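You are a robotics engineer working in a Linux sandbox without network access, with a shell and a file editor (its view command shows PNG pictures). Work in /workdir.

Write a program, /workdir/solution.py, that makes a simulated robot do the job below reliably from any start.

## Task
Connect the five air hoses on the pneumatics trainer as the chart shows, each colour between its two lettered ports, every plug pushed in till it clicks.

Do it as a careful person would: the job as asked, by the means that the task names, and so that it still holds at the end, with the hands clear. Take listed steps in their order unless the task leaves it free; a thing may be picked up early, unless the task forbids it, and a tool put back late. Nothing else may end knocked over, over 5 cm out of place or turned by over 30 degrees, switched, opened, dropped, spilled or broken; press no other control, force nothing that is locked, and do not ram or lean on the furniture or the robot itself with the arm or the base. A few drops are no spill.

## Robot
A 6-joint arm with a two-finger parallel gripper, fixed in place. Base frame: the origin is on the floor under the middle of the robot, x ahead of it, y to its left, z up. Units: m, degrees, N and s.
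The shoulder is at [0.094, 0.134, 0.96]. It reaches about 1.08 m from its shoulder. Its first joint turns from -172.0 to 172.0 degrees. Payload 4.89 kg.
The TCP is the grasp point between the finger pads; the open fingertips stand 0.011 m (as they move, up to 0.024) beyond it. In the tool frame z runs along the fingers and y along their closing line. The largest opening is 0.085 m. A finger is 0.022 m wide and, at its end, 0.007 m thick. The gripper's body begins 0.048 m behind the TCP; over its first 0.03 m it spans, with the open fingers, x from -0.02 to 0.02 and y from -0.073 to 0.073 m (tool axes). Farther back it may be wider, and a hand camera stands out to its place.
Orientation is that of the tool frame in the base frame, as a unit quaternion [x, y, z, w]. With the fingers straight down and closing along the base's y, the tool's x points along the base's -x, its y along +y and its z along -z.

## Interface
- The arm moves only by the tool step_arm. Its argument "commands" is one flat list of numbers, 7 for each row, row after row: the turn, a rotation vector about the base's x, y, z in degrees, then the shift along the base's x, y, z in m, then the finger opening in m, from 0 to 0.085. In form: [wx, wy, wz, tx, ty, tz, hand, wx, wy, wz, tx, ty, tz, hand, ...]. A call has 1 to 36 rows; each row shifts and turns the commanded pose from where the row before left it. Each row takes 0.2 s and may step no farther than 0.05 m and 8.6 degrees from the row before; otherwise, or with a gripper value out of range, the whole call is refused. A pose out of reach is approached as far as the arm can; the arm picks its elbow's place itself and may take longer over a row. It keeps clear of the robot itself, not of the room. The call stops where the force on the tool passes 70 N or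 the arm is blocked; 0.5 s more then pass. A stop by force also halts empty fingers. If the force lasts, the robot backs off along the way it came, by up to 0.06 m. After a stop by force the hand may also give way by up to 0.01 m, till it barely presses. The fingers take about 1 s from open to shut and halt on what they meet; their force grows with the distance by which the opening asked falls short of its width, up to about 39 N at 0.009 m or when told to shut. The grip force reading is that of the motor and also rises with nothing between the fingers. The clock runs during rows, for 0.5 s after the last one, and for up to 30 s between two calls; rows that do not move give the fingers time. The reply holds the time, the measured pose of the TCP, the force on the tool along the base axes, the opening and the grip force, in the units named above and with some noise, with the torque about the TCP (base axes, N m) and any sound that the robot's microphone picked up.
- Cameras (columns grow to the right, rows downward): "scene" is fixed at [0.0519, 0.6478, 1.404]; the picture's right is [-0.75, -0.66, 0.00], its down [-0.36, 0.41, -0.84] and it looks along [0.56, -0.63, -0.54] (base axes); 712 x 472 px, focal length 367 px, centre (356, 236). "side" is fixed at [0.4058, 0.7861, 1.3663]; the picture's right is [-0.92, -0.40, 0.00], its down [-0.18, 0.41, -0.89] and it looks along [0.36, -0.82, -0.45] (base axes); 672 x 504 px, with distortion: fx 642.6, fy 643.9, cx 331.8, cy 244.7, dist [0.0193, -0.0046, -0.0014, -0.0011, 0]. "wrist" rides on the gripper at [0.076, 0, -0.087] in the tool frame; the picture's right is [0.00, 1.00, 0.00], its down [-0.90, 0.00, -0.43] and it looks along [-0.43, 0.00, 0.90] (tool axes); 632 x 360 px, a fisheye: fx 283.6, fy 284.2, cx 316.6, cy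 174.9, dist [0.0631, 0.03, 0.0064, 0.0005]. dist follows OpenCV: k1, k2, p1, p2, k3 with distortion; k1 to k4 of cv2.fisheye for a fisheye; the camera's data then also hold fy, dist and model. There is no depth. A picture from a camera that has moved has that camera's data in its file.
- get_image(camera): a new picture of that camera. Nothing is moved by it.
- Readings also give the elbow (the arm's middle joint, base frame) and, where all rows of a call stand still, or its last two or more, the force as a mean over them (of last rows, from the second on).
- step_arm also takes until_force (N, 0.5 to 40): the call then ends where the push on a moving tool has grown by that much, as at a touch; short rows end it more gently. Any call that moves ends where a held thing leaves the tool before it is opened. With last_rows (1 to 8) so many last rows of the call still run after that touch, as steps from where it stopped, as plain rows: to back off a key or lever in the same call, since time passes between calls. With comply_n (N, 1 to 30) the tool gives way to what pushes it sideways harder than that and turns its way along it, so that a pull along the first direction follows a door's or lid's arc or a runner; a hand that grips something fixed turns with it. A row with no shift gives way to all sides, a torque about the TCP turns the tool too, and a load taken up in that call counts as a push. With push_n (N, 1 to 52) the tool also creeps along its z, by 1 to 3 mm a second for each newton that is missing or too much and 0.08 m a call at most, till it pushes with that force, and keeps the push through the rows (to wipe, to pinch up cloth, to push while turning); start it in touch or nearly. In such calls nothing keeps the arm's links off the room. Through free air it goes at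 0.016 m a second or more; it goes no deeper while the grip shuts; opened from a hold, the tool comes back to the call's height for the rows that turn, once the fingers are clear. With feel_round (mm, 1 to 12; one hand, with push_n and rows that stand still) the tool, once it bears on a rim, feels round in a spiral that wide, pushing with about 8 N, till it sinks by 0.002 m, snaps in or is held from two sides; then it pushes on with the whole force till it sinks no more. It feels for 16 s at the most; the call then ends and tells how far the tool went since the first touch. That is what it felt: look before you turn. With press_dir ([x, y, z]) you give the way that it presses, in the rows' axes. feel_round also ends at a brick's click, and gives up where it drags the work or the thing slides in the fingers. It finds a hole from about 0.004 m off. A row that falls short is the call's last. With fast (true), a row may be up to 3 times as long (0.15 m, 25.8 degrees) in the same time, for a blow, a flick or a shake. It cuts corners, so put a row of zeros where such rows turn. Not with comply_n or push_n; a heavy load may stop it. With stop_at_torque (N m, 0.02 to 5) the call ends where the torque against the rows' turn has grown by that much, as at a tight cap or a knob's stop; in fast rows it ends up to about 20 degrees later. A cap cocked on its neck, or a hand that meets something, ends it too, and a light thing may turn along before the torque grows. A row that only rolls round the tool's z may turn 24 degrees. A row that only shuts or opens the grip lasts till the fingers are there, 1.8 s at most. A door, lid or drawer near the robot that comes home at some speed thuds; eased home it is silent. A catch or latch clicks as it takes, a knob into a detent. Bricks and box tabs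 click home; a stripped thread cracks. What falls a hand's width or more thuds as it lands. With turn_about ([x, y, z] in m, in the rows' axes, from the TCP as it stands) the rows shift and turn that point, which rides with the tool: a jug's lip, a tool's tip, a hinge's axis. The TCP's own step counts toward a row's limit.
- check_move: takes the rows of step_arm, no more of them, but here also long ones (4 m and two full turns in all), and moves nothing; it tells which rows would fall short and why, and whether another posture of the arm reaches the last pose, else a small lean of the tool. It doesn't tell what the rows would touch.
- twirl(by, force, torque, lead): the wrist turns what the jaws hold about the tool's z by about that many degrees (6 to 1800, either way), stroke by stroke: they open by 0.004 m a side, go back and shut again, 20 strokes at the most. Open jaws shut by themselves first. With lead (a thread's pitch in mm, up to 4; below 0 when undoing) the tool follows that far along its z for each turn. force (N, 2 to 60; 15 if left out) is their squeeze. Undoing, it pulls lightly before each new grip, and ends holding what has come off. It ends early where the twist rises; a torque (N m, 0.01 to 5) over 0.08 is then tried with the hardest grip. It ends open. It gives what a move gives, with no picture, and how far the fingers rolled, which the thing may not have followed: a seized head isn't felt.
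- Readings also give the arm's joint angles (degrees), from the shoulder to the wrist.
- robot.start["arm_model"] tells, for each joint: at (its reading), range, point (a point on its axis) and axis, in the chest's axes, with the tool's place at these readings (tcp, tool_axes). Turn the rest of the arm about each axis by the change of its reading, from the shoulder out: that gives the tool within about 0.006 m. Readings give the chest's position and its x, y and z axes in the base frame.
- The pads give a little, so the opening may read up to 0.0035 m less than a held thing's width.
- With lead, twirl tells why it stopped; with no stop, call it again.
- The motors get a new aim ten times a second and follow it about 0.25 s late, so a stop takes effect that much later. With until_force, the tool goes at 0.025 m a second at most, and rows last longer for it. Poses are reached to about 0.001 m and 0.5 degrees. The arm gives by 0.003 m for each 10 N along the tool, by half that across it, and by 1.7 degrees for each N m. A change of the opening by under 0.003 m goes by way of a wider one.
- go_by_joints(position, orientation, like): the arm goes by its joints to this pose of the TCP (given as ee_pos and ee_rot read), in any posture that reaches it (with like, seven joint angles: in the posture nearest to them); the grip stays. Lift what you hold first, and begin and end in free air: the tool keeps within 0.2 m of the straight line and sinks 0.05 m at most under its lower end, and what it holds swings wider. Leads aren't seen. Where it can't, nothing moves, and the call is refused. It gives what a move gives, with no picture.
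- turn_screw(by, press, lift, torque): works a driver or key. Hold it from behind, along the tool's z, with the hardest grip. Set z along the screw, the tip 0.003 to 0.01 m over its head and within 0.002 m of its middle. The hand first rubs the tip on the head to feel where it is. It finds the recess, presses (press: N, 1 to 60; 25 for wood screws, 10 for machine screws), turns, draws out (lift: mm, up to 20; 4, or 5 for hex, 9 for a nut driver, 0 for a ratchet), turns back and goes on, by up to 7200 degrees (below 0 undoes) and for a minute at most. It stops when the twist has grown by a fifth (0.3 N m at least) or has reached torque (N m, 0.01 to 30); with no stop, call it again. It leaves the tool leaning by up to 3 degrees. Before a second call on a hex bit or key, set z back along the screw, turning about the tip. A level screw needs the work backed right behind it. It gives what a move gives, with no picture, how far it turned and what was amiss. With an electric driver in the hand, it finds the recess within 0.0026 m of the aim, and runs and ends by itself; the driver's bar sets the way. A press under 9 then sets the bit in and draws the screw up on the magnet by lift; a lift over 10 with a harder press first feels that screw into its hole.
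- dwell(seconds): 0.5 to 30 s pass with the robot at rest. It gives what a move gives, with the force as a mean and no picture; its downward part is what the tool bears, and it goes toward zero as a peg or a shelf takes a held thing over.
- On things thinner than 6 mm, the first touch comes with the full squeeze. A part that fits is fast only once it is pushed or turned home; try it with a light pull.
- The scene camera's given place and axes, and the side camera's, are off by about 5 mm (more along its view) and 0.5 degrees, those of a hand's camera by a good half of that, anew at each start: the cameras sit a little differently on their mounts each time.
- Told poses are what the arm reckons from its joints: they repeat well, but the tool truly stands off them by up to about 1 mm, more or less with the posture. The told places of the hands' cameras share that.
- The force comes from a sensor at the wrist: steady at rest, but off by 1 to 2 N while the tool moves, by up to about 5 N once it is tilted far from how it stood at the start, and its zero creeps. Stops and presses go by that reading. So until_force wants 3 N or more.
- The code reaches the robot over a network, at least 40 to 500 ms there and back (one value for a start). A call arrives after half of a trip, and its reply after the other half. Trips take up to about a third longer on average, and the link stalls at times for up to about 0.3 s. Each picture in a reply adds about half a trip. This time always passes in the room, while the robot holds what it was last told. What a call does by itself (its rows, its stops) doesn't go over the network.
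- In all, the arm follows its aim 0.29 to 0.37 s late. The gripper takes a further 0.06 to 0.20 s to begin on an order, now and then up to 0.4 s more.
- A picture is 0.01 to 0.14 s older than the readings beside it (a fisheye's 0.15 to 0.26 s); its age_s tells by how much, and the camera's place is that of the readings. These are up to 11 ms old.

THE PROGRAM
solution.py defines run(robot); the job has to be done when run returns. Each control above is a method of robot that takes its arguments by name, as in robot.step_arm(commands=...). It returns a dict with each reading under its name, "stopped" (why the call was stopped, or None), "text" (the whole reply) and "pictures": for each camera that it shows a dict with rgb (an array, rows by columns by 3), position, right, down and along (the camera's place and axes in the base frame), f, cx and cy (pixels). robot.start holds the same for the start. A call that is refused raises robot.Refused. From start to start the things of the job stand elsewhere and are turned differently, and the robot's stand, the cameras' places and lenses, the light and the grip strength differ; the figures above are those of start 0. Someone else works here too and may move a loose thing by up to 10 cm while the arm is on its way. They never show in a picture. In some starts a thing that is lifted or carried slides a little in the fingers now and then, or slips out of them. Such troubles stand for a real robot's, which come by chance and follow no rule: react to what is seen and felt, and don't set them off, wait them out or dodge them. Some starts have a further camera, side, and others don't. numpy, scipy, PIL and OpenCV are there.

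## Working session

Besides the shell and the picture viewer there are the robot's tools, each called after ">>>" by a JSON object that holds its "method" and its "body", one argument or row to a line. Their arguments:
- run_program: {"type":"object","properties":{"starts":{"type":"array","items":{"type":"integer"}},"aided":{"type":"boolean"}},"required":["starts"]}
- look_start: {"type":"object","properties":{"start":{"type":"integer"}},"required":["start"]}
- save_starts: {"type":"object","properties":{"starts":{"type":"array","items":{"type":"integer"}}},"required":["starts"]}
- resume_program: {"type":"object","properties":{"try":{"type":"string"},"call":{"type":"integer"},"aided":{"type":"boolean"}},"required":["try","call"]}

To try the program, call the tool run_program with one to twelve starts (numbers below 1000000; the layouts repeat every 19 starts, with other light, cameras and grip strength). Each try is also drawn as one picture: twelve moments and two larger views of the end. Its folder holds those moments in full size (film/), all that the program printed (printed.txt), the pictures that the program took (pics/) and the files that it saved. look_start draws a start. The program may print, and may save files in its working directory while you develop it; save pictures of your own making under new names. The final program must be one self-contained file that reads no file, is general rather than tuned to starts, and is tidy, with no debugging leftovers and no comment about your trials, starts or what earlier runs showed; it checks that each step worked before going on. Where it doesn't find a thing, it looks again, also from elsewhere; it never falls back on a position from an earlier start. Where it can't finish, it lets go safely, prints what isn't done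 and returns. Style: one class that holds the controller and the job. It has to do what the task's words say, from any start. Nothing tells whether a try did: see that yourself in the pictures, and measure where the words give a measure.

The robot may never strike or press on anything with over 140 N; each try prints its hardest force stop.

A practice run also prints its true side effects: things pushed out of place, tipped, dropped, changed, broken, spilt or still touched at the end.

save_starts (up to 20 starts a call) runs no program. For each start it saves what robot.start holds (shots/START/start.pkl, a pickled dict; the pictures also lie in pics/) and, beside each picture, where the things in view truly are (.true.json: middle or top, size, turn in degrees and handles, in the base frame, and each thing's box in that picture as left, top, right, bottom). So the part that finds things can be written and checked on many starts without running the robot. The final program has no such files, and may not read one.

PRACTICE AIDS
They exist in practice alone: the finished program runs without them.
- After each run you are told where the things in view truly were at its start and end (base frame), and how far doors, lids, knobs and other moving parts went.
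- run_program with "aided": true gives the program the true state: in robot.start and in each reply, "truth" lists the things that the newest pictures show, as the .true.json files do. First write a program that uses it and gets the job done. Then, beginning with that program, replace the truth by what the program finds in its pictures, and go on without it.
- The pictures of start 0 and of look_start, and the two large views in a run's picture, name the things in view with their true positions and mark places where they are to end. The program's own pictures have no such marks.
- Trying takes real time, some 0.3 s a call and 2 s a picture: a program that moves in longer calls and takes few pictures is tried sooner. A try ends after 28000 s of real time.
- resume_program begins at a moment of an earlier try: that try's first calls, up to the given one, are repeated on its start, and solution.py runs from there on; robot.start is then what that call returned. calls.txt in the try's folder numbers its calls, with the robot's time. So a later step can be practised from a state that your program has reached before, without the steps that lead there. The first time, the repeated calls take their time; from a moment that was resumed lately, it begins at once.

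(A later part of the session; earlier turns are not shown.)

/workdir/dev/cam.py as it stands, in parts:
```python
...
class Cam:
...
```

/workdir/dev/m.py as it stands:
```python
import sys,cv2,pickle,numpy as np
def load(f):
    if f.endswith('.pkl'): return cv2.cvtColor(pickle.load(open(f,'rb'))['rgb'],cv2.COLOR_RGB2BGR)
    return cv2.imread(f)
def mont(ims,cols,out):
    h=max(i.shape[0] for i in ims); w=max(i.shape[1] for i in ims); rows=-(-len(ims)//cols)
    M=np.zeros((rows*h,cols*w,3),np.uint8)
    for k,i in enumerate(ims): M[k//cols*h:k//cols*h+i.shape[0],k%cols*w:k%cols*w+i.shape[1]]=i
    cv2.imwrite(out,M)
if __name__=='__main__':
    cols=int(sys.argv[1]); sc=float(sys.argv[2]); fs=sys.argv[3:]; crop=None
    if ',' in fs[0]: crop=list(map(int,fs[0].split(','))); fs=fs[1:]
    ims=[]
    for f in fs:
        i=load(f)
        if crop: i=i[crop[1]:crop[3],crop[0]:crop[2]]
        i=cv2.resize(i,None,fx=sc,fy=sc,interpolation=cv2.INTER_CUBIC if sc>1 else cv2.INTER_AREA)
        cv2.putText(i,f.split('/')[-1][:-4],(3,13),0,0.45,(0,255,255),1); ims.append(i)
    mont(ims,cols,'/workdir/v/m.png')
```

View /workdir/v/m.png

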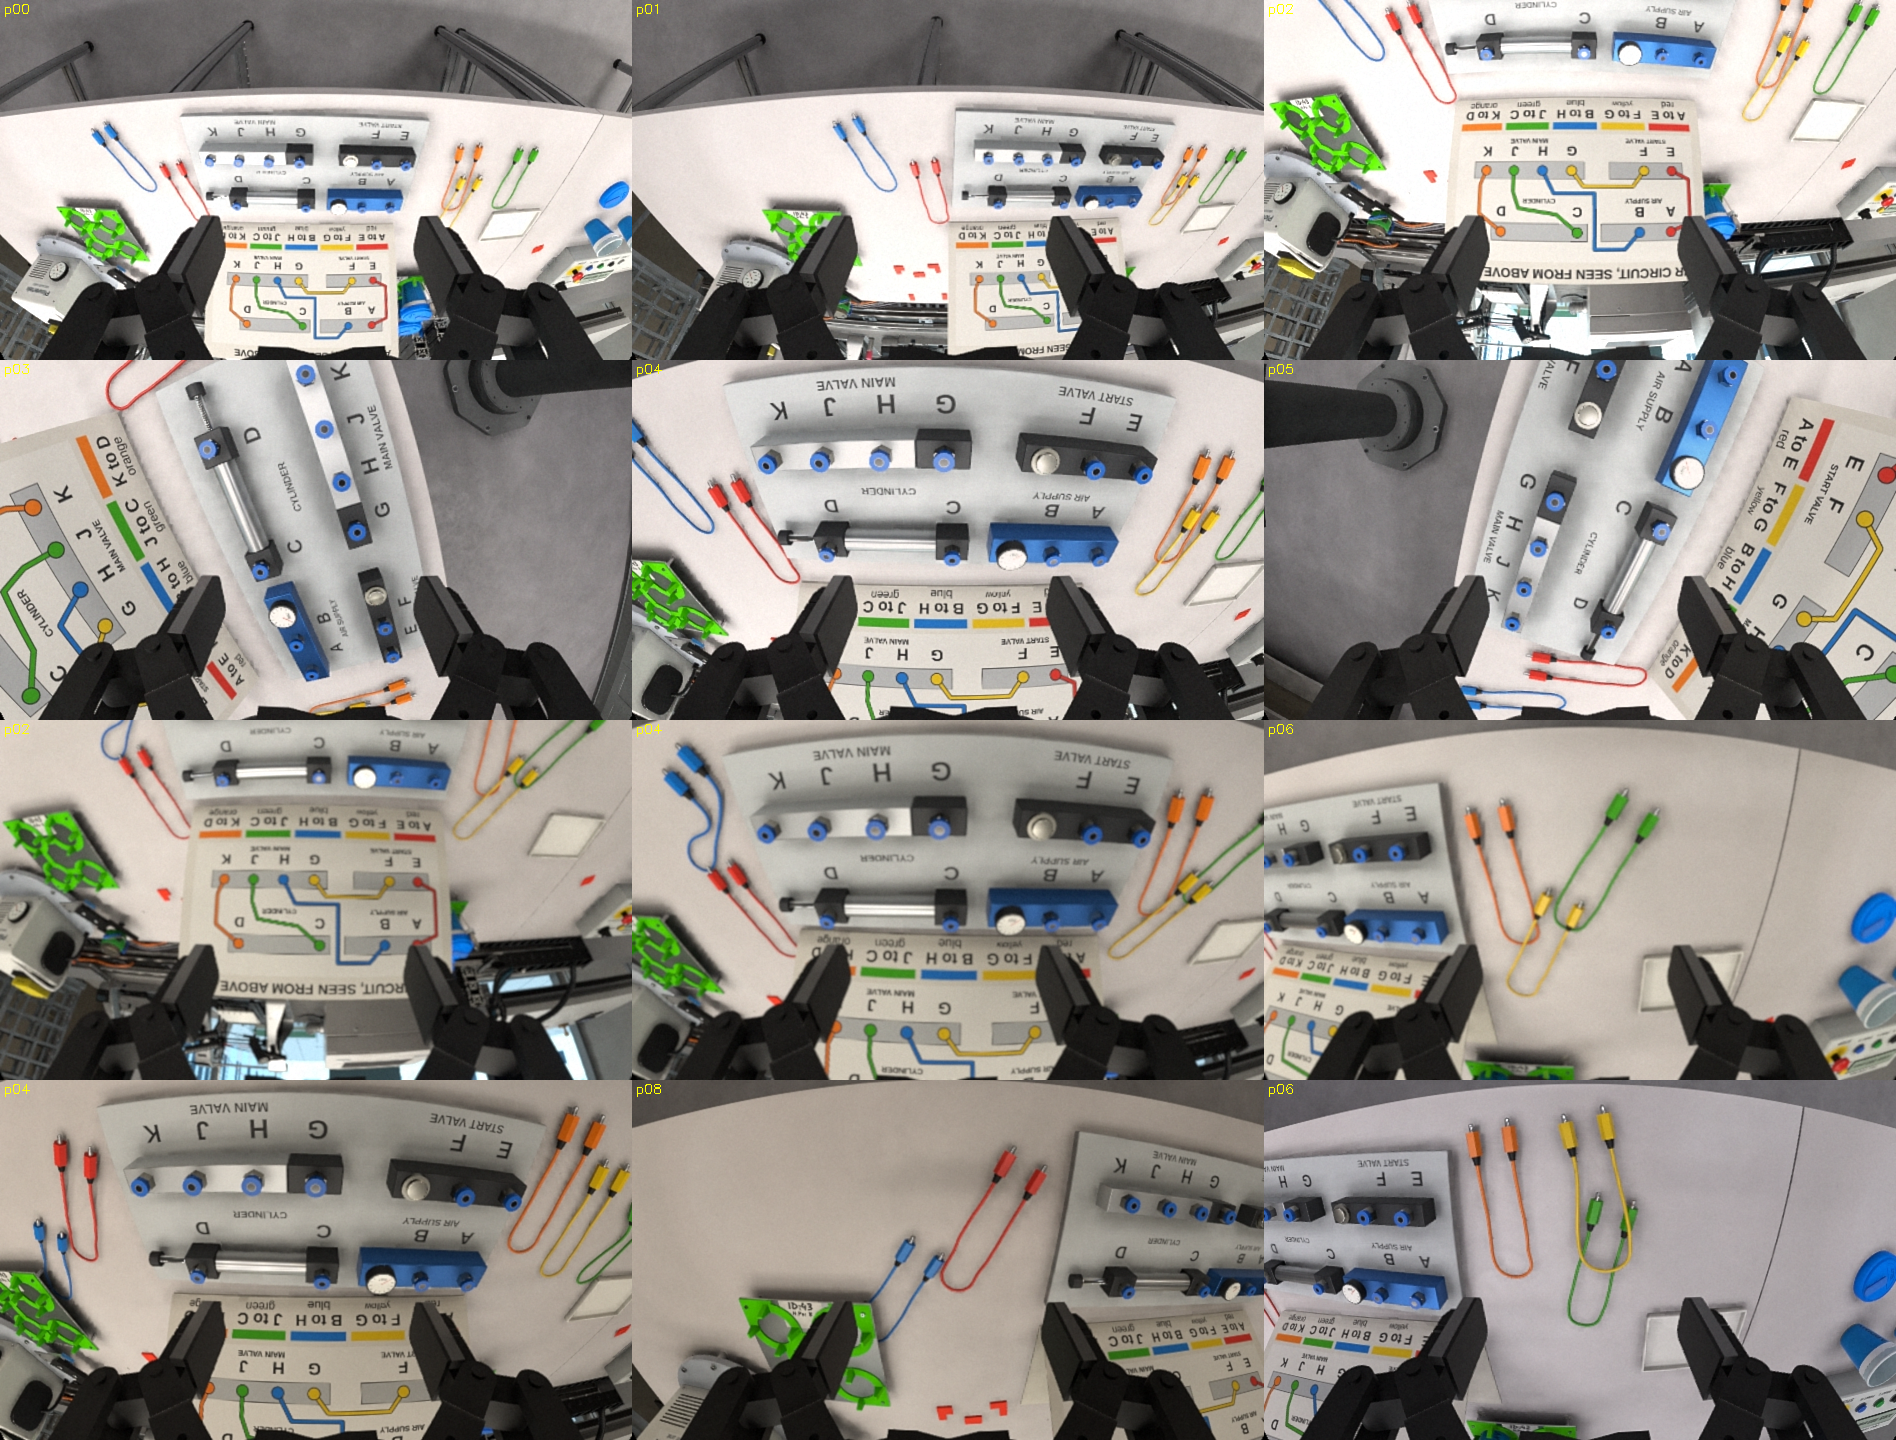

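```bash
cd /workdir/dev; cat > g3.py <<'E'
from cam import *
import glob,json
for i in range(20):
    s=pickle.load(open(f'../shots/{i}/start.pkl','rb')); c=Cam(s['pictures']['wrist'])
    rgb=cv2.GaussianBlur(c.rgb.astype(np.float32)/255,(0,0),0.6); hsv=cv2.cvtColor(rgb,cv2.COLOR_RGB2HSV)
    g=(hsv[...,1]<0.25)&(hsv[...,2]>0.4); w=np.median(rgb[g],0)
    hsv=cv2.cvtColor(rgb/w*w.mean(),cv2.COLOR_RGB2HSV)
    out={}
    for t in json.load(open(f'../shots/{i}/pics/000_wrist.true.json'))['things']:
        if 'plug' in t['name']:
            l,tp,r,b=t['box']; h=hsv[tp:b,l:r].reshape(-1,3); h=h[(h[:,1]>0.55)&(h[:,2]>.2)]
            if len(h)>20: out[t['name'][:3]]=tuple(int(x) for x in np.percentile((h[:,0]+60)%360-60,[10,90]))+(round(float(np.median(h[:,1])),2),round(float(np.median(h[:,2])),2))
    print(i,w.round(2),*[f'{k}{out[k]}' for k in sorted(out)])
for r in ('005_start18','005_start12','005_start1'):
  for n in (2,4,6):
    c=Cam(f'../runs/{r}/p0{n}.pkl'); hsv=cv2.cvtColor(c.rgb.astype(np.float32)/255,cv2.COLOR_RGB2HSV); m=(hsv[...,1]>.45)&(hsv[...,2]>.2)
    h=np.histogram((hsv[m][:,0]+20)%360-20,np.arange(-20,260,4))
    print(r,n,' '.join(f'{b}:{k}' for k,b in zip(*h) if k>25))
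E
python3 g3.py
```

```text
0 [0.61 0.61 0.61] blu(211, 215, 0.7, 0.62) gre(104, 106, 0.75, 0.43) ora(22, 25, 0.79, 0.66) red(0, 3, 0.65, 0.67) yel(44, 48, 0.73, 0.52)Traceback (most recent call last):
  File "/workdir/dev/g3.py", line 11, in <module>
    l,tp,r,b=t['box']; h=hsv[tp:b,l:r].reshape(-1,3); h=h[(h[:,1]>0.55)&(h[:,2]>.2)]
             ~^^^^^^^
KeyError: 'box'
```

```bash
cd /workdir/dev; sed -i "s/if 'plug' in t\['name'\]:/if 'plug' in t['name'] and 'box' in t:/" g3.py; python3 g3.py
```

```text
0 [0.61 0.61 0.61] blu(211, 215, 0.7, 0.62) gre(104, 106, 0.75, 0.43) ora(22, 25, 0.79, 0.66) red(0, 3, 0.65, 0.67) yel(44, 48, 0.73, 0.52)
1 [0.59 0.58 0.58] blu(210, 214, 0.76, 0.74) gre(102, 104, 0.74, 0.57) ora(22, 25, 0.76, 0.89) yel(45, 48, 0.76, 0.89)
2 [0.54 0.53 0.52] blu(212, 214, 0.69, 0.62) gre(105, 108, 0.6, 0.55) ora(21, 23, 0.66, 0.74) red(2, 3, 0.7, 0.64) yel(46, 48, 0.63, 0.77)
3 [0.63 0.61 0.58] blu(212, 214, 0.72, 0.63) gre(104, 106, 0.75, 0.45) ora(20, 23, 0.68, 0.71) red(2, 3, 0.73, 0.65) yel(47, 49, 0.75, 0.64)
4 [0.63 0.62 0.62] blu(211, 214, 0.66, 0.83) gre(105, 106, 0.69, 0.59) ora(21, 24, 0.7, 0.81) red(1, 2, 0.67, 0.77) yel(41, 47, 0.7, 0.8)
5 [0.64 0.6  0.58] blu(211, 214, 0.71, 0.77) ora(22, 27, 0.66, 0.91) red(3, 3, 0.71, 0.8) yel(47, 54, 0.64, 0.92)
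6 [0.58 0.58 0.6 ] blu(213, 214, 0.64, 0.79) gre(105, 107, 0.68, 0.53) ora(21, 25, 0.74, 0.76) red(0, 1, 0.62, 0.79) yel(46, 48, 0.72, 0.77)
7 [0.66 0.63 0.62] blu(211, 214, 0.71, 0.66) gre(102, 105, 0.76, 0.47) ora(20, 23, 0.67, 0.59) red(2, 3, 0.7, 0.66) yel(46, 48, 0.71, 0.68)
8 [0.6  0.61 0.6 ] blu(210, 213, 0.73, 0.66) gre(104, 107, 0.71, 0.48) ora(22, 24, 0.71, 0.73) red(2, 3, 0.7, 0.68) yel(46, 48, 0.73, 0.63)
9 [0.67 0.69 0.69] blu(212, 214, 0.67, 0.75) gre(105, 107, 0.7, 0.54) ora(21, 23, 0.67, 0.81) red(2, 3, 0.72, 0.73) yel(46, 48, 0.73, 0.78)
10 [0.63 0.64 0.65] blu(210, 213, 0.77, 0.59) gre(104, 106, 0.72, 0.49) ora(22, 25, 0.74, 0.68) red(2, 3, 0.71, 0.64) yel(47, 49, 0.78, 0.67)
11 [0.62 0.6  0.56] gre(106, 111, 0.59, 0.61) ora(22, 24, 0.7, 0.65) yel(47, 48, 0.68, 0.7)
12 [0.53 0.51 0.48] blu(211, 213, 0.69, 0.78) gre(105, 106, 0.66, 0.65) ora(23, 27, 0.71, 0.9) red(2, 4, 0.63, 0.87) yel(44, 49, 0.72, 0.83)
13 [0.53 0.52 0.52] blu(210, 212, 0.62, 0.9) gre(104, 105, 0.69, 0.66) ora(23, 27, 0.65, 0.84) red(1, 3, 0.6, 0.89) yel(46, 51, 0.71, 0.93)
14 [0.54 0.52 0.51] blu(209, 214, 0.7, 0.76) gre(103, 105, 0.6, 0.5) ora(23, 27, 0.62, 0.88) red(3, 4, 0.68, 0.75) yel(48, 54, 0.64, 0.88)
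15 [0.64 0.63 0.62] blu(211, 214, 0.74, 0.63) gre(103, 105, 0.79, 0.45) ora(21, 25, 0.75, 0.7) red(2, 3, 0.75, 0.64) yel(45, 49, 0.74, 0.66)
16 [0.69 0.65 0.6 ] blu(212, 213, 0.66, 0.75) gre(104, 106, 0.72, 0.52) ora(23, 26, 0.77, 0.69) red(2, 3, 0.66, 0.79) yel(46, 49, 0.77, 0.69)
17 [0.6  0.58 0.57] blu(211, 214, 0.68, 0.62) ora(20, 23, 0.66, 0.69) red(2, 3, 0.65, 0.62) yel(46, 48, 0.68, 0.66)
18 [0.55 0.54 0.53] blu(210, 212, 0.68, 0.76)
19 [0.73 0.71 0.68] blu(210, 212, 0.75, 0.76) gre(100, 103, 0.78, 0.52) ora(23, 25, 0.77, 0.77) red(2, 3, 0.69, 0.82) yel(43, 48, 0.78, 0.73)
005_start18 2 0:623 4:653 16:121 20:630 24:536 28:57 36:29 40:86 44:881 48:228 52:321 56:119 92:209 96:1823 100:1667 104:540 108:33 112:27 116:56 120:46 200:97 204:365 208:1301 212:1481 216:849 220:53
005_start18 4 0:820 4:487 16:63 20:584 24:512 28:26 36:64 40:303 44:1375 48:76 92:46 96:1232 100:1392 104:673 204:28 208:805 212:3513 216:2340 220:250
005_start18 6 0:389 4:201 20:985 24:493 40:144 44:659 48:298 96:153 100:690 104:446 204:754 208:924 212:1297 216:1754 220:106
005_start12 2 0:113 4:948 8:107 16:420 20:666 24:212 32:27 36:71 40:314 44:839 48:416 52:159 96:1426 100:2328 104:273 108:33 112:32 116:52 200:94 204:150 208:634 212:2257 216:619 220:112
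005_start12 4 0:101 4:750 8:34 16:337 20:912 24:397 32:30 36:115 40:400 44:1306 48:40 96:1136 100:1921 104:273 204:66 208:1187 212:3950 216:1572 220:568
005_start12 6 0:125 4:111 16:388 20:974 24:117 36:47 40:530 44:868 92:30 96:431 100:1229 104:143 108:32 192:35 200:93 204:772 208:1483 212:2367 216:1257 220:114
005_start1 2 -4:42 0:1072 4:216 16:397 20:683 24:53 40:189 44:910 48:293 52:255 96:1438 100:1778 104:996 108:77 120:78 200:39 204:173 208:366 212:1390 216:2188 220:521
005_start1 4 -4:29 0:812 4:78 16:583 20:802 24:431 40:311 44:1603 48:48 96:977 100:1559 104:1137 108:119 208:213 212:1650 216:3968 220:1473
005_start1 6 0:51 16:708 20:916 40:384 44:1562 48:59 52:34 96:174 100:679 104:621 108:158 128:26 200:36 204:288 208:1252 212:1596 216:2743 220:564
```

```bash
cd /workdir; mkdir -p dev/src; cat > dev/src/a_head.py <<'E'
"""Connect the five air hoses of the pneumatics trainer as its chart shows.

The wrist camera finds the trainer, reads the chart and locates the plugs.  A
lying plug is gripped with the hand leaning over its hose, so that it can be
turned upright and pushed into its port with the hand leaning the other way.
While the first plug of a hose goes to its port, the other end is laid out on
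free table, from where it is picked up in turn.
"""
import itertools
from types import SimpleNamespace

import cv2
import numpy as np
from scipy import ndimage
from scipy.optimize import least_squares
from scipy.spatial.transform import Rotation

X, Y, Z = np.eye(3)
HAND_DOWN = np.diag([-1.0, 1.0, -1.0])
CAMERA_IN_HAND = np.array([0.076, 0.0, -0.087])
FINGERTIP = 0.024
FINGER_HALF_WIDTH = 0.011
WIDE_OPEN = 0.085

HUES = {"red": (-20, 12), "yellow": (35, 68), "blue": (195, 240),
        "green": (80, 145), "orange": (12, 35)}

# A plug, along its axis from the middle of its six-sided body toward its tip.
PLUG_RADIUS = 0.007
PLUG_REST = 0.0065
BODY_END = 0.013
PLUG_END = 0.023

# The trainer's frame: on the table under its middle, x to its back, y to its left.
PORT_HEIGHT = 0.058
RING_RADIUS = 0.007
RING_HALF_HEIGHT = 0.002
PORTS = {"A": (0.06, 0.165), "B": (0.06, 0.11), "C": (0.06, 0.005), "D": (0.06, -0.125),
         "E": (-0.045, 0.17), "F": (-0.045, 0.12), "G": (-0.045, -0.005),
         "H": (-0.045, -0.055), "J": (-0.045, -0.105), "K": (-0.045, -0.155)}
BACK_ROW, FRONT_ROW = "ABCD", "EFGHJK"
PLAIN_RINGS = "CDEFGHJK"  # A and B are blue on a blue block


# ------------------------------------------------------------------ geometry

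def unit(v):
    v = np.asarray(v, float)
    return v / np.maximum(np.linalg.norm(v, axis=-1, keepdims=True), 1e-12)


def length(v):
    return np.linalg.norm(v, axis=-1)


def dot(a, b):
    return np.sum(a * b, axis=-1, keepdims=True)


def turn(axis, degrees):
    return Rotation.from_rotvec(unit(axis) * np.radians(degrees)).as_matrix()


def heading(degrees):
    return turn(Z, degrees) @ X


def bearing(v):
    return np.degrees(np.arctan2(v[1], v[0]))


def wrap(degrees):
    return (degrees + 180.0) % 360.0 - 180.0


def hand_axes(yaw, lean):
    """Fingers down, swung forward by lean and then turned about the vertical."""
    return turn(Z, yaw) @ turn(Y, -lean) @ HAND_DOWN


def sphere_points(count):
    height = 1 - (2 * np.arange(count) + 1) / count
    angle = np.arange(count) * np.pi * (3 - np.sqrt(5))
    across = np.sqrt(1 - height ** 2)
    return np.column_stack([across * np.cos(angle), across * np.sin(angle), height])


E
cat > dev/src/b_vision.py <<'E'
# -------------------------------------------------------------------- vision

def make_view(picture, mount):
    """A white-balanced picture with its colour masks and its camera."""
    rgb = cv2.GaussianBlur(picture["rgb"].astype(np.float32) / 255, (0, 0), 0.6)
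    hsv = cv2.cvtColor(rgb, cv2.COLOR_RGB2HSV)
    grey = (hsv[..., 1] < 0.25) & (hsv[..., 2] > 0.35) & (hsv[..., 2] < 0.97)
    white = np.median(rgb[grey], axis=0) if grey.any() else np.full(3, 0.6, np.float32)
    hue, saturation, value = cv2.split(cv2.cvtColor(rgb * (white.mean() / white), cv2.COLOR_RGB2HSV))
    hue = (hue + 60) % 360 - 60
    chroma = saturation * value
    coloured = (saturation > 0.42) & (chroma > 0.07)
    view = SimpleNamespace(picture=picture, size=np.array(rgb.shape[1::-1]), value=value,
                           coloured=coloured, mask={}, tint={})
    view.dark = ((value < 0.42 * white.mean()) & ~coloured).astype(np.float32)
    for colour, (low, high) in HUES.items():
        mask = coloured & (hue >= low) & (hue < high)
        near = cv2.dilate(mask.astype(np.uint8), np.ones((7, 7), np.uint8)) > 0
        view.mask[colour] = mask.astype(np.float32)
        view.tint[colour] = chroma * (near & (mask | ~coloured))
    view.focal = np.array([picture["f"], picture.get("fy", picture["f"])], float)
    view.centre = np.array([picture["cx"], picture["cy"]], float)
    view.lens = np.append(np.asarray(picture["dist"], float)[3::-1], 1.0)
    place_camera(view, mount)
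    return view


def place_camera(view, mount):
    """Correct the told camera pose by mount: a turn and a shift in the camera's axes."""
    told = np.column_stack([view.picture[key] for key in ("right", "down", "along")])
    view.axes = told @ Rotation.from_rotvec(mount[:3]).as_matrix()
    view.origin = np.asarray(view.picture["position"], float) + told @ mount[3:]


def project(view, points):
    local = (points - view.origin) @ view.axes
    angle = np.minimum(np.arctan2(length(local[..., :2]), local[..., 2]), 1.5)
    radius = angle * np.polyval(view.lens, angle ** 2)
    return view.centre + view.focal * unit(local[..., :2]) * radius[..., None]


def rays(view, pixels):
    flat = (np.asarray(pixels, float) - view.centre) / view.focal
    angles = np.linspace(0, 1.5, 600)
    angle = np.interp(length(flat), angles * np.polyval(view.lens, angles ** 2), angles)[..., None]
    return np.concatenate([unit(flat) * np.sin(angle), np.cos(angle)], axis=-1) @ view.axes.T


def sample(image, pixels):
    return ndimage.map_coordinates(image, [pixels[..., 1], pixels[..., 0]], order=1)


def in_sight(view, points):
    """Whether points are inside the picture and not behind the open fingers."""
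    pixels = project(view, points)
    across, down = np.moveaxis((pixels - view.centre) / view.focal, -1, 0)
    across = np.abs(across)
    hidden = (down > 0.53) | ((down > 0.12) & (across > 0.29) & (across < 0.3 + 1.5 * down))
    return np.all((pixels > 4) & (pixels < view.size - 5), axis=-1) & ~hidden


def blobs(view, colour, fill=False):
    """Rays to the thick places of one colour, and their radii as angles."""
    mask = view.mask[colour] > 0
    if fill:
        mask = ndimage.binary_fill_holes(mask)
    depth = cv2.distanceTransform(mask.astype(np.uint8), cv2.DIST_L2, 5)
    smooth = cv2.GaussianBlur(depth, (0, 0), 2.5)
    thickest = ndimage.maximum_filter(depth, 3)
    rows, columns = np.nonzero((smooth >= ndimage.maximum_filter(smooth, 7)) & (thickest > 2.5))
    return rays(view, np.column_stack([columns, rows])), thickest[rows, columns] / view.focal[0]


def spots(views, colour, smallest, largest, fill=False):
    """Points in space where two views agree on a blob of this colour and radius."""
    seen = [(view.origin,) + blobs(view, colour, fill) for view in views]
    found = []
    for (eye_a, rays_a, sizes_a), (eye_b, rays_b, sizes_b) in itertools.combinations(seen, 2):
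        a, b, base = rays_a[:, None], rays_b[None], eye_b - eye_a
        cosine = dot(a, b)
        spread = np.maximum(1 - cosine ** 2, 1e-6)
        reach_a = (dot(base, a) - cosine * dot(base, b)) / spread
        reach_b = (cosine * dot(base, a) - dot(base, b)) / spread
        on_a, on_b = eye_a + reach_a * a, eye_b + reach_b * b
        radii = np.stack([reach_a[..., 0] * sizes_a[:, None], reach_b[..., 0] * sizes_b[None]])
        miss = length(on_a - on_b)
        good = (miss < 0.009) & (spread[..., 0] > 0.01)
        good &= np.all((radii > smallest) & (radii < largest), axis=0)
        found += zip(miss[good], (on_a + on_b)[good] / 2)
    kept = []
    for _, point in sorted(found, key=lambda item: item[0]):
        if all(length(point - other) > 0.008 for other in kept):
            kept.append(point)
    return np.reshape(kept, (-1, 3))


def outline(view, centre, axis, radius, half_length, stations):
    """Points on a cylinder's outline as the view sees it, and their outward directions."""
    sight = unit(centre - view.origin)
    side = unit(np.cross(axis, sight))
    along = np.cross(sight, side)
    angles = np.radians([-55, -33, -11, 11, 33, 55])[:, None]
    outward = np.cos(angles) * along + np.sin(angles) * side
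    deep = np.cross(side, axis) * (1 if np.cross(side, axis) @ along > 0 else -1)
    end = half_length * axis + radius * (np.cos(angles) * deep + np.sin(angles) * side)
    outward = unit(np.cos(angles) * along + np.sin(angles) * side * abs(axis @ sight))
    flank = np.asarray(stations)[:, None] * axis + radius * side
    offsets = np.vstack([end, flank])
    outward = np.vstack([outward, np.tile(side, (len(flank), 1))])
    return centre + np.vstack([offsets, -offsets]), np.vstack([outward, -outward])


def find_edges(view, image, points, outward, span):
    """Where image falls off near each point: pixels, edge normals, and which are clear."""
    pixels = project(view, points)
    stride = project(view, points + outward * span) - pixels
    normals = unit(stride)
    steps = np.arange(-1, 1.001, 0.05) * (np.median(length(stride)) + 1.0)
    line = pixels[:, None] + normals[:, None] * steps[:, None]
    fall = sample(image, line - normals[:, None]) - sample(image, line + normals[:, None])
    peak, best = fall.max(axis=1), fall.argmax(axis=1)
    weight = np.clip(fall - 0.6 * peak[:, None], 0, None) * (np.abs(steps - steps[best, None]) < 2.5)
    shift = (weight @ steps) / np.maximum(weight.sum(axis=1), 1e-9)
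    clear = (peak > 0.03) & (best > 0) & (best < len(steps) - 1)
    return pixels + normals * shift[:, None], normals, clear


def plug_likeness(view, colour, centres, axes):
    """How well plugs at these poses match a view; about 1 for a true one."""
    centres, axes = np.broadcast_arrays(centres, axes)
    sight = unit(centres - view.origin)
    side = unit(np.cross(axes, sight))
    beyond = np.cross(sight, side) * (PLUG_RADIUS * np.abs(dot(axes, sight)) + 0.002)

    def share(image, stations, offsets, past_end=0.0):
        s, t = (np.array(list(itertools.product(stations, offsets))).T / 1000)[..., None]
        points = (centres[:, None] + s * axes[:, None] + t * side[:, None]
                  + past_end * np.sign(s) * beyond[:, None])
        return sample(image, project(view, points)).mean(axis=1)

    mask = view.mask[colour]
    return (0.75 * share(mask, (-11.5, -6, 0, 6, 11.5), (-5, 0, 5))
            - 0.5 * share(mask, (-12, -6, 0, 6, 12), (-9.5, 9.5))
            - 0.3 * share(mask, (-13, 13), (-4, 0, 4), past_end=1.0)
            + 0.25 * share(view.dark, (-16.5, -18.5, -20.5), (-1, 1))
            - 0.1 * share(view.dark, (16.5, 18.5, 20.5), (-1, 1))
            + 0.1 * share(mask, (-26, -29, -32), (0,)))


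def plug_score(views, colour, centres, axes):
    return np.mean([plug_likeness(view, colour, centres, axes) for view in views], axis=0)


def search_plug(views, colour, centre):
    """The best matching plug pose near a point, with its score."""
    random = np.random.default_rng(0)
    axes = sphere_points(300)
    centres = np.tile(centre, (len(axes), 1))
    for spread in (1.0, 0.8, 0.6, 0.4, 0.25, 0.0):
        scores = plug_score(views, colour, centres, axes)
        best = np.argsort(-scores)[:12]
        if spread == 0 or scores[best[0]] < 0.15:
            break
        shake = random.normal(size=(2, 240, 3)) * spread
        shake[:, :12] = 0
        centres = np.tile(centres[best], (20, 1)) + 0.003 * shake[0]
        axes = unit(np.tile(axes[best], (20, 1)) + 0.2 * shake[1])
    return centres[best[0]], axes[best[0]], scores[best[0]]


def fit_plug(views, colour, centre, axis, slack=0.01, swing=0.5):
    """Refine a plug's pose on its body's outline; slack and swing say how unsure it is."""
    sideways = np.linalg.svd(axis[None])[2][1:]
    stations = np.linspace(-0.01, 0.01, 7)

    def pose(change):
        return centre + change[:3], unit(axis + change[3:] @ sideways)

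    def contour(view, change):
        return outline(view, *pose(change), PLUG_RADIUS, BODY_END, stations)

    def misfit(change, edges):
        gaps = [dot(project(view, contour(view, change)[0]) - pixels, normals)[clear, 0]
                for view, (pixels, normals, clear) in zip(views, edges)]
        gaps = np.concatenate(gaps)
        gaps = np.sign(gaps) * np.sqrt(2.25 * np.log1p(gaps ** 2 / 2.25))
        return np.concatenate([gaps, change[:3] / slack, change[3:] / swing])

    change = np.zeros(5)
    for span in (0.003, 0.002, 0.0015):
        edges = [find_edges(view, view.tint[colour], *contour(view, change), span) for view in views]
        change = least_squares(misfit, change, args=(edges,), x_scale=[1e-3] * 3 + [0.05] * 2,
                               max_nfev=8).x
    return pose(change)


def find_plugs(views, colour, allowed):
    """The plugs of one colour that the views show at allowed points, the surest first."""
    plugs = []
    for point in spots(views, colour, 0.0045, 0.017):
        seeing = [view for view in views if in_sight(view, point)]
        if len(seeing) < 2 or not allowed(point):
            continue
        if any(length(point - plug.centre) < 0.011 and plug.score > 0.8 for plug in plugs):
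            continue
        centre, axis, score = search_plug(seeing, colour, point)
        if score > 0.62:
            centre, axis = fit_plug(seeing, colour, centre, axis)
            plugs.append(SimpleNamespace(colour=colour, centre=centre, axis=axis, score=score))
    kept = []
    for plug in sorted(plugs, key=lambda plug: -plug.score):
        if allowed(plug.centre) and all(length(plug.centre - other.centre) > 0.012 for other in kept):
            kept.append(plug)
    return kept[:2]


def ring_centres(pose, names):
    """The middles of the named ports' rings for a trainer pose (x, y, z, yaw)."""
    local = np.array([PORTS[name] + (PORT_HEIGHT - RING_HALF_HEIGHT,) for name in names])
    return pose[:3] + local @ turn(Z, pose[3]).T


def match_ports(points):
    """The trainer pose that puts most ports on these points, or None."""
    model = ring_centres(np.zeros(4), PORTS)
    best, best_score = None, 3.5
    for first, second in itertools.combinations(points, 2):
        span = second - first
        for a, b in itertools.permutations(model, 2):
            if length(b - a) < 0.15 or abs(length(b - a) - length(span)) > 0.008 or abs(span[2]) > 0.015:
                continue
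            yaw = wrap(bearing(span) - bearing(b - a))
            pose = np.append((first + second) / 2 - turn(Z, yaw) @ (a + b) / 2, yaw)
            gaps = length(ring_centres(pose, PORTS)[:, None] - points).min(axis=1)
            score = np.clip(1 - (gaps / 0.012) ** 2, 0, None).sum()
            if score > best_score:
                best, best_score = pose, score
    return best


def ring_pixel(view, centre):
    """Where the view shows the port ring expected at centre, or None."""
    if not in_sight(view, centre):
        return None
    reach = length(centre - view.origin)
    for span in (0.006, 0.003, 0.002):
        points, outward = outline(view, centre, Z, RING_RADIUS, RING_HALF_HEIGHT, (-0.001, 0, 0.001))
        pixels, normals, clear = find_edges(view, view.tint["blue"], points, outward, span)
        if clear.sum() < 14:
            return None
        gaps = dot(pixels - project(view, points), normals)[clear, 0]
        terms = np.column_stack([normals[clear], np.ones(clear.sum())])
        change = np.linalg.lstsq(terms, gaps, rcond=None)[0]
        pixel = project(view, centre) + change[:2]
        centre = view.origin + reach * rays(view, pixel)
    round_enough = np.std(gaps - terms @ change) < 0.6 and abs(change[2]) < 1.5
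    return pixel if round_enough and in_sight(view, points).all() else None


def fit_trainer(views, pose, mount, calibrate):
    """Refine the trainer's pose on its rings, and with calibrate the camera's mount too.

    Returns the pose, the mount and how many sightings of rings agree with them.
    """
    doubt = np.array([0.006] * 3 + [0.004] * 3) * (5.0 if calibrate else 1e-3)

    def misfit(values, sightings):
        for view in views:
            place_camera(view, values[4:])
        centres = ring_centres(values[:4], PLAIN_RINGS)
        gaps = [project(view, centres[ring]) - pixel for view, ring, pixel in sightings]
        return np.concatenate(gaps + [(values[4:] - mount) / doubt])

    values, agreeing = np.concatenate([pose, mount]), 0
    for _ in range(3):
        sightings = [(view, ring, ring_pixel(view, centre)) for view in views
                     for ring, centre in enumerate(ring_centres(values[:4], PLAIN_RINGS))]
        sightings = [sighting for sighting in sightings if sighting[2] is not None]
        if len(sightings) < 4:
            return pose, mount, 0
        values = least_squares(misfit, values, args=(sightings,), loss="soft_l1", f_scale=0.5,
                               x_scale=[1e-3] * 3 + [0.3] + [1e-3] * 6).x
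        agreeing = np.sum(length(misfit(values, sightings)[:-6].reshape(-1, 2)) < 1.5)
    return values[:4], values[4:], agreeing


E
sed -i '/^    outward = np.cos(angles) \* along + np.sin(angles) \* side$/d' dev/src/b_vision.py
cat > dev/t1.py <<'E'
import pickle,time,glob
exec(open('/workdir/dev/src/a_head.py').read()); exec(open('/workdir/dev/src/b_vision.py').read())
np.set_printoptions(precision=4,suppress=True,linewidth=160)
for r in ('005_start1','005_start12','005_start16','005_start18'):
    P=[pickle.load(open(f,'rb')) for f in sorted(glob.glob(f'/workdir/runs/{r}/p*.pkl'))]
    t=time.time(); V=[make_view(p,np.zeros(6)) for p in P]
    T={(x['name'],tuple(x['centre'])):x for p in P for x in p['truth']}
    pts=spots(V[:2],'blue',0.004,0.011,True); pose=match_ports(pts); print(r,len(pts),pose,[(k[1],x['yaw']) for k,x in T.items() if 'trainer' in k[0]],time.time()-t)
    pose,mount,n=fit_trainer(V,pose,np.zeros(6),True); print(pose,mount,n,time.time()-t)
    for v in V:
        g=[(ring_pixel(v,c)-project(v,c)) for c in ring_centres(pose,PLAIN_RINGS) if ring_pixel(v,c) is not None]
        if g: print('  ',len(g),np.mean(g,0).round(2),np.std(g,0).round(2),end='')
    print()
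    Rb=turn(Z,pose[3])
    for col in HUES:
        vs=V[6:8] if col in('yellow','green','orange') else V[8:10]; t=time.time()
        for pl in find_plugs(vs,col,lambda p:0.84<p[2]<0.95):
            e=min((pl.centre-k[1] for k in T if k[0]==col+' hose plug'),key=length)
            print('   ',col,(e*1000).round(1),pl.axis,round(pl.score,2),round(time.time()-t,2))
        if r.endswith(('12','18')):
            q=(spots([V[0],V[1],V[2]],col,0.004,0.012)-pose[:3])@Rb
            print(q[(q[:,2]>0.08)&(q[:,0]<0.33)&(q[:,0]>0.1)&(abs(q[:,1])<0.27)].round(3).tolist())
    print({k[0] for k in T})
E
python3 dev/t1.py
```

```text
005_start1 21 [ 0.793   0.0969  0.8502 -4.2814] [((0.795, 0.096, 0.879), -94.0)] 0.6020364761352539
[ 0.7948  0.0965  0.852  -4.3307] [ 0.0016  0.0016 -0.0029 -0.0003  0.0017  0.0021] 52 1.4064898490905762
   8 [-0.16  0.03] [0.07 0.1 ]   8 [-0.1  -0.01] [0.13 0.16]   2 [-0.29  0.01] [0.   0.01]   8 [0.02 0.08] [0.12 0.1 ]   7 [-0.05 -0.02] [0.06 0.17]   5 [ 0.12 -0.02] [0.06 0.11]   4 [ 0.23 -0.02] [0.13 0.05]   4 [-0.01 -0.16] [0.12 0.1 ]   6 [ 0.14 -0.02] [0.06 0.04]
    red [1.1 0.3 2.6] [-0.8411 -0.2701  0.4685] 1.05 0.38
    red [2.3 1.2 0.6] [-0.9106  0.0146 -0.4129] 1.02 0.38
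    blue [0.3 0.6 0.5] [-0.9963 -0.0835 -0.0217] 1.09 0.25
    blue [0.3 0.5 0.3] [-0.9964 -0.0799 -0.0287] 1.09 0.25
{'red hose plug', 'blue air hose', 'yellow hose plug', 'orange hose plug', 'yellow air hose', 'pneumatics trainer', 'cup pallet', 'green air hose', 'green hose plug', 'orange air hose', 'puzzle tray', 'red air hose', 'blue hose plug'}
005_start12 11 None [((0.747, -0.102, 0.879), -90.0)] 0.48205995559692383Traceback (most recent call last):
  File "/workdir/dev/t1.py", line 9, in <module>
    pose,mount,n=fit_trainer(V,pose,np.zeros(6),True); print(pose,mount,n,time.time()-t)
                 ~~~~~~~~~~~^^^^^^^^^^^^^^^^^^^^^^^^^
  File "<string>", line 273, in fit_trainer
ValueError: zero-dimensional arrays cannot be concatenated
```

```bash
cd /workdir; cat > dev/t2.py <<'E'
import pickle,time,glob
from m import mont
exec(open('/workdir/dev/src/a_head.py').read()); exec(open('/workdir/dev/src/b_vision.py').read())
np.set_printoptions(precision=4,suppress=True,linewidth=160)
COL=dict(red=(0,0,255),yellow=(0,255,255),blue=(255,80,0),green=(0,200,0),orange=(0,140,255))
ims=[]
for r in ('005_start12','005_start18'):
    P=[pickle.load(open(f,'rb')) for f in sorted(glob.glob(f'/workdir/runs/{r}/p*.pkl'))]
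    V=[make_view(p,np.zeros(6)) for p in P]
    print([v.origin.round(2).tolist() for v in V])
    print(spots(V[:2],'blue',0.004,0.011,True).round(3).tolist())
    for k in (0,1,6):
        v=V[k]; im=np.full(v.dark.shape+(3,),160,np.uint8); im[v.dark>0]=0
        for c in COL: im[v.mask[c]>0]=COL[c]
        uv=np.stack(np.meshgrid(np.arange(632),np.arange(360)),-1); im[~in_sight(v,v.origin+rays(v,uv))]//=2
        ims.append(cv2.resize(im,None,fx=1.5,fy=1.5,interpolation=0))
mont(ims,2,'/workdir/v/m.png')
E
python3 dev/t2.py
```

```text
[[0.5, 0.12, 1.27], [0.5, -0.12, 1.26], [0.63, -0.1, 1.25], [0.7, -0.21, 1.16], [0.6, -0.1, 1.1], [0.7, -0.04, 1.16], [0.63, 0.26, 1.16], [0.68, 0.39, 1.17], [0.63, -0.44, 1.16], [0.68, -0.55, 1.17]]
[[0.62, -0.041, 1.056], [0.642, -0.365, 0.847], [0.62, -0.012, 1.056], [0.914, -0.08, 0.896], [0.707, -0.259, 0.902], [0.636, -0.03, 1.027], [0.811, -0.23, 0.9], [0.854, -0.086, 0.95], [0.663, -0.4, 0.848], [0.761, -0.297, 0.804], [0.999, -0.001, 1.047]]
[[0.5, 0.12, 1.26], [0.5, -0.12, 1.26], [0.72, 0.1, 1.25], [0.79, -0.01, 1.16], [0.69, 0.1, 1.11], [0.79, 0.16, 1.16], [0.72, 0.43, 1.16], [0.72, 0.43, 1.16], [0.72, -0.25, 1.16], [0.77, -0.36, 1.17]]
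[[0.785, 0.267, 0.906], [0.752, -0.31, 0.857], [0.881, -0.03, 0.906], [1.036, 0.083, 0.887], [1.046, 0.087, 0.88], [1.057, 0.091, 0.872], [0.783, 0.217, 0.905], [0.858, 0.305, 0.812], [1.055, 0.036, 0.965], [0.742, -0.274, 0.855], [0.782, 0.094, 0.902], [0.736, 0.2, 0.966], [0.859, 0.087, 0.803], [0.715, -0.254, 0.908]]
```

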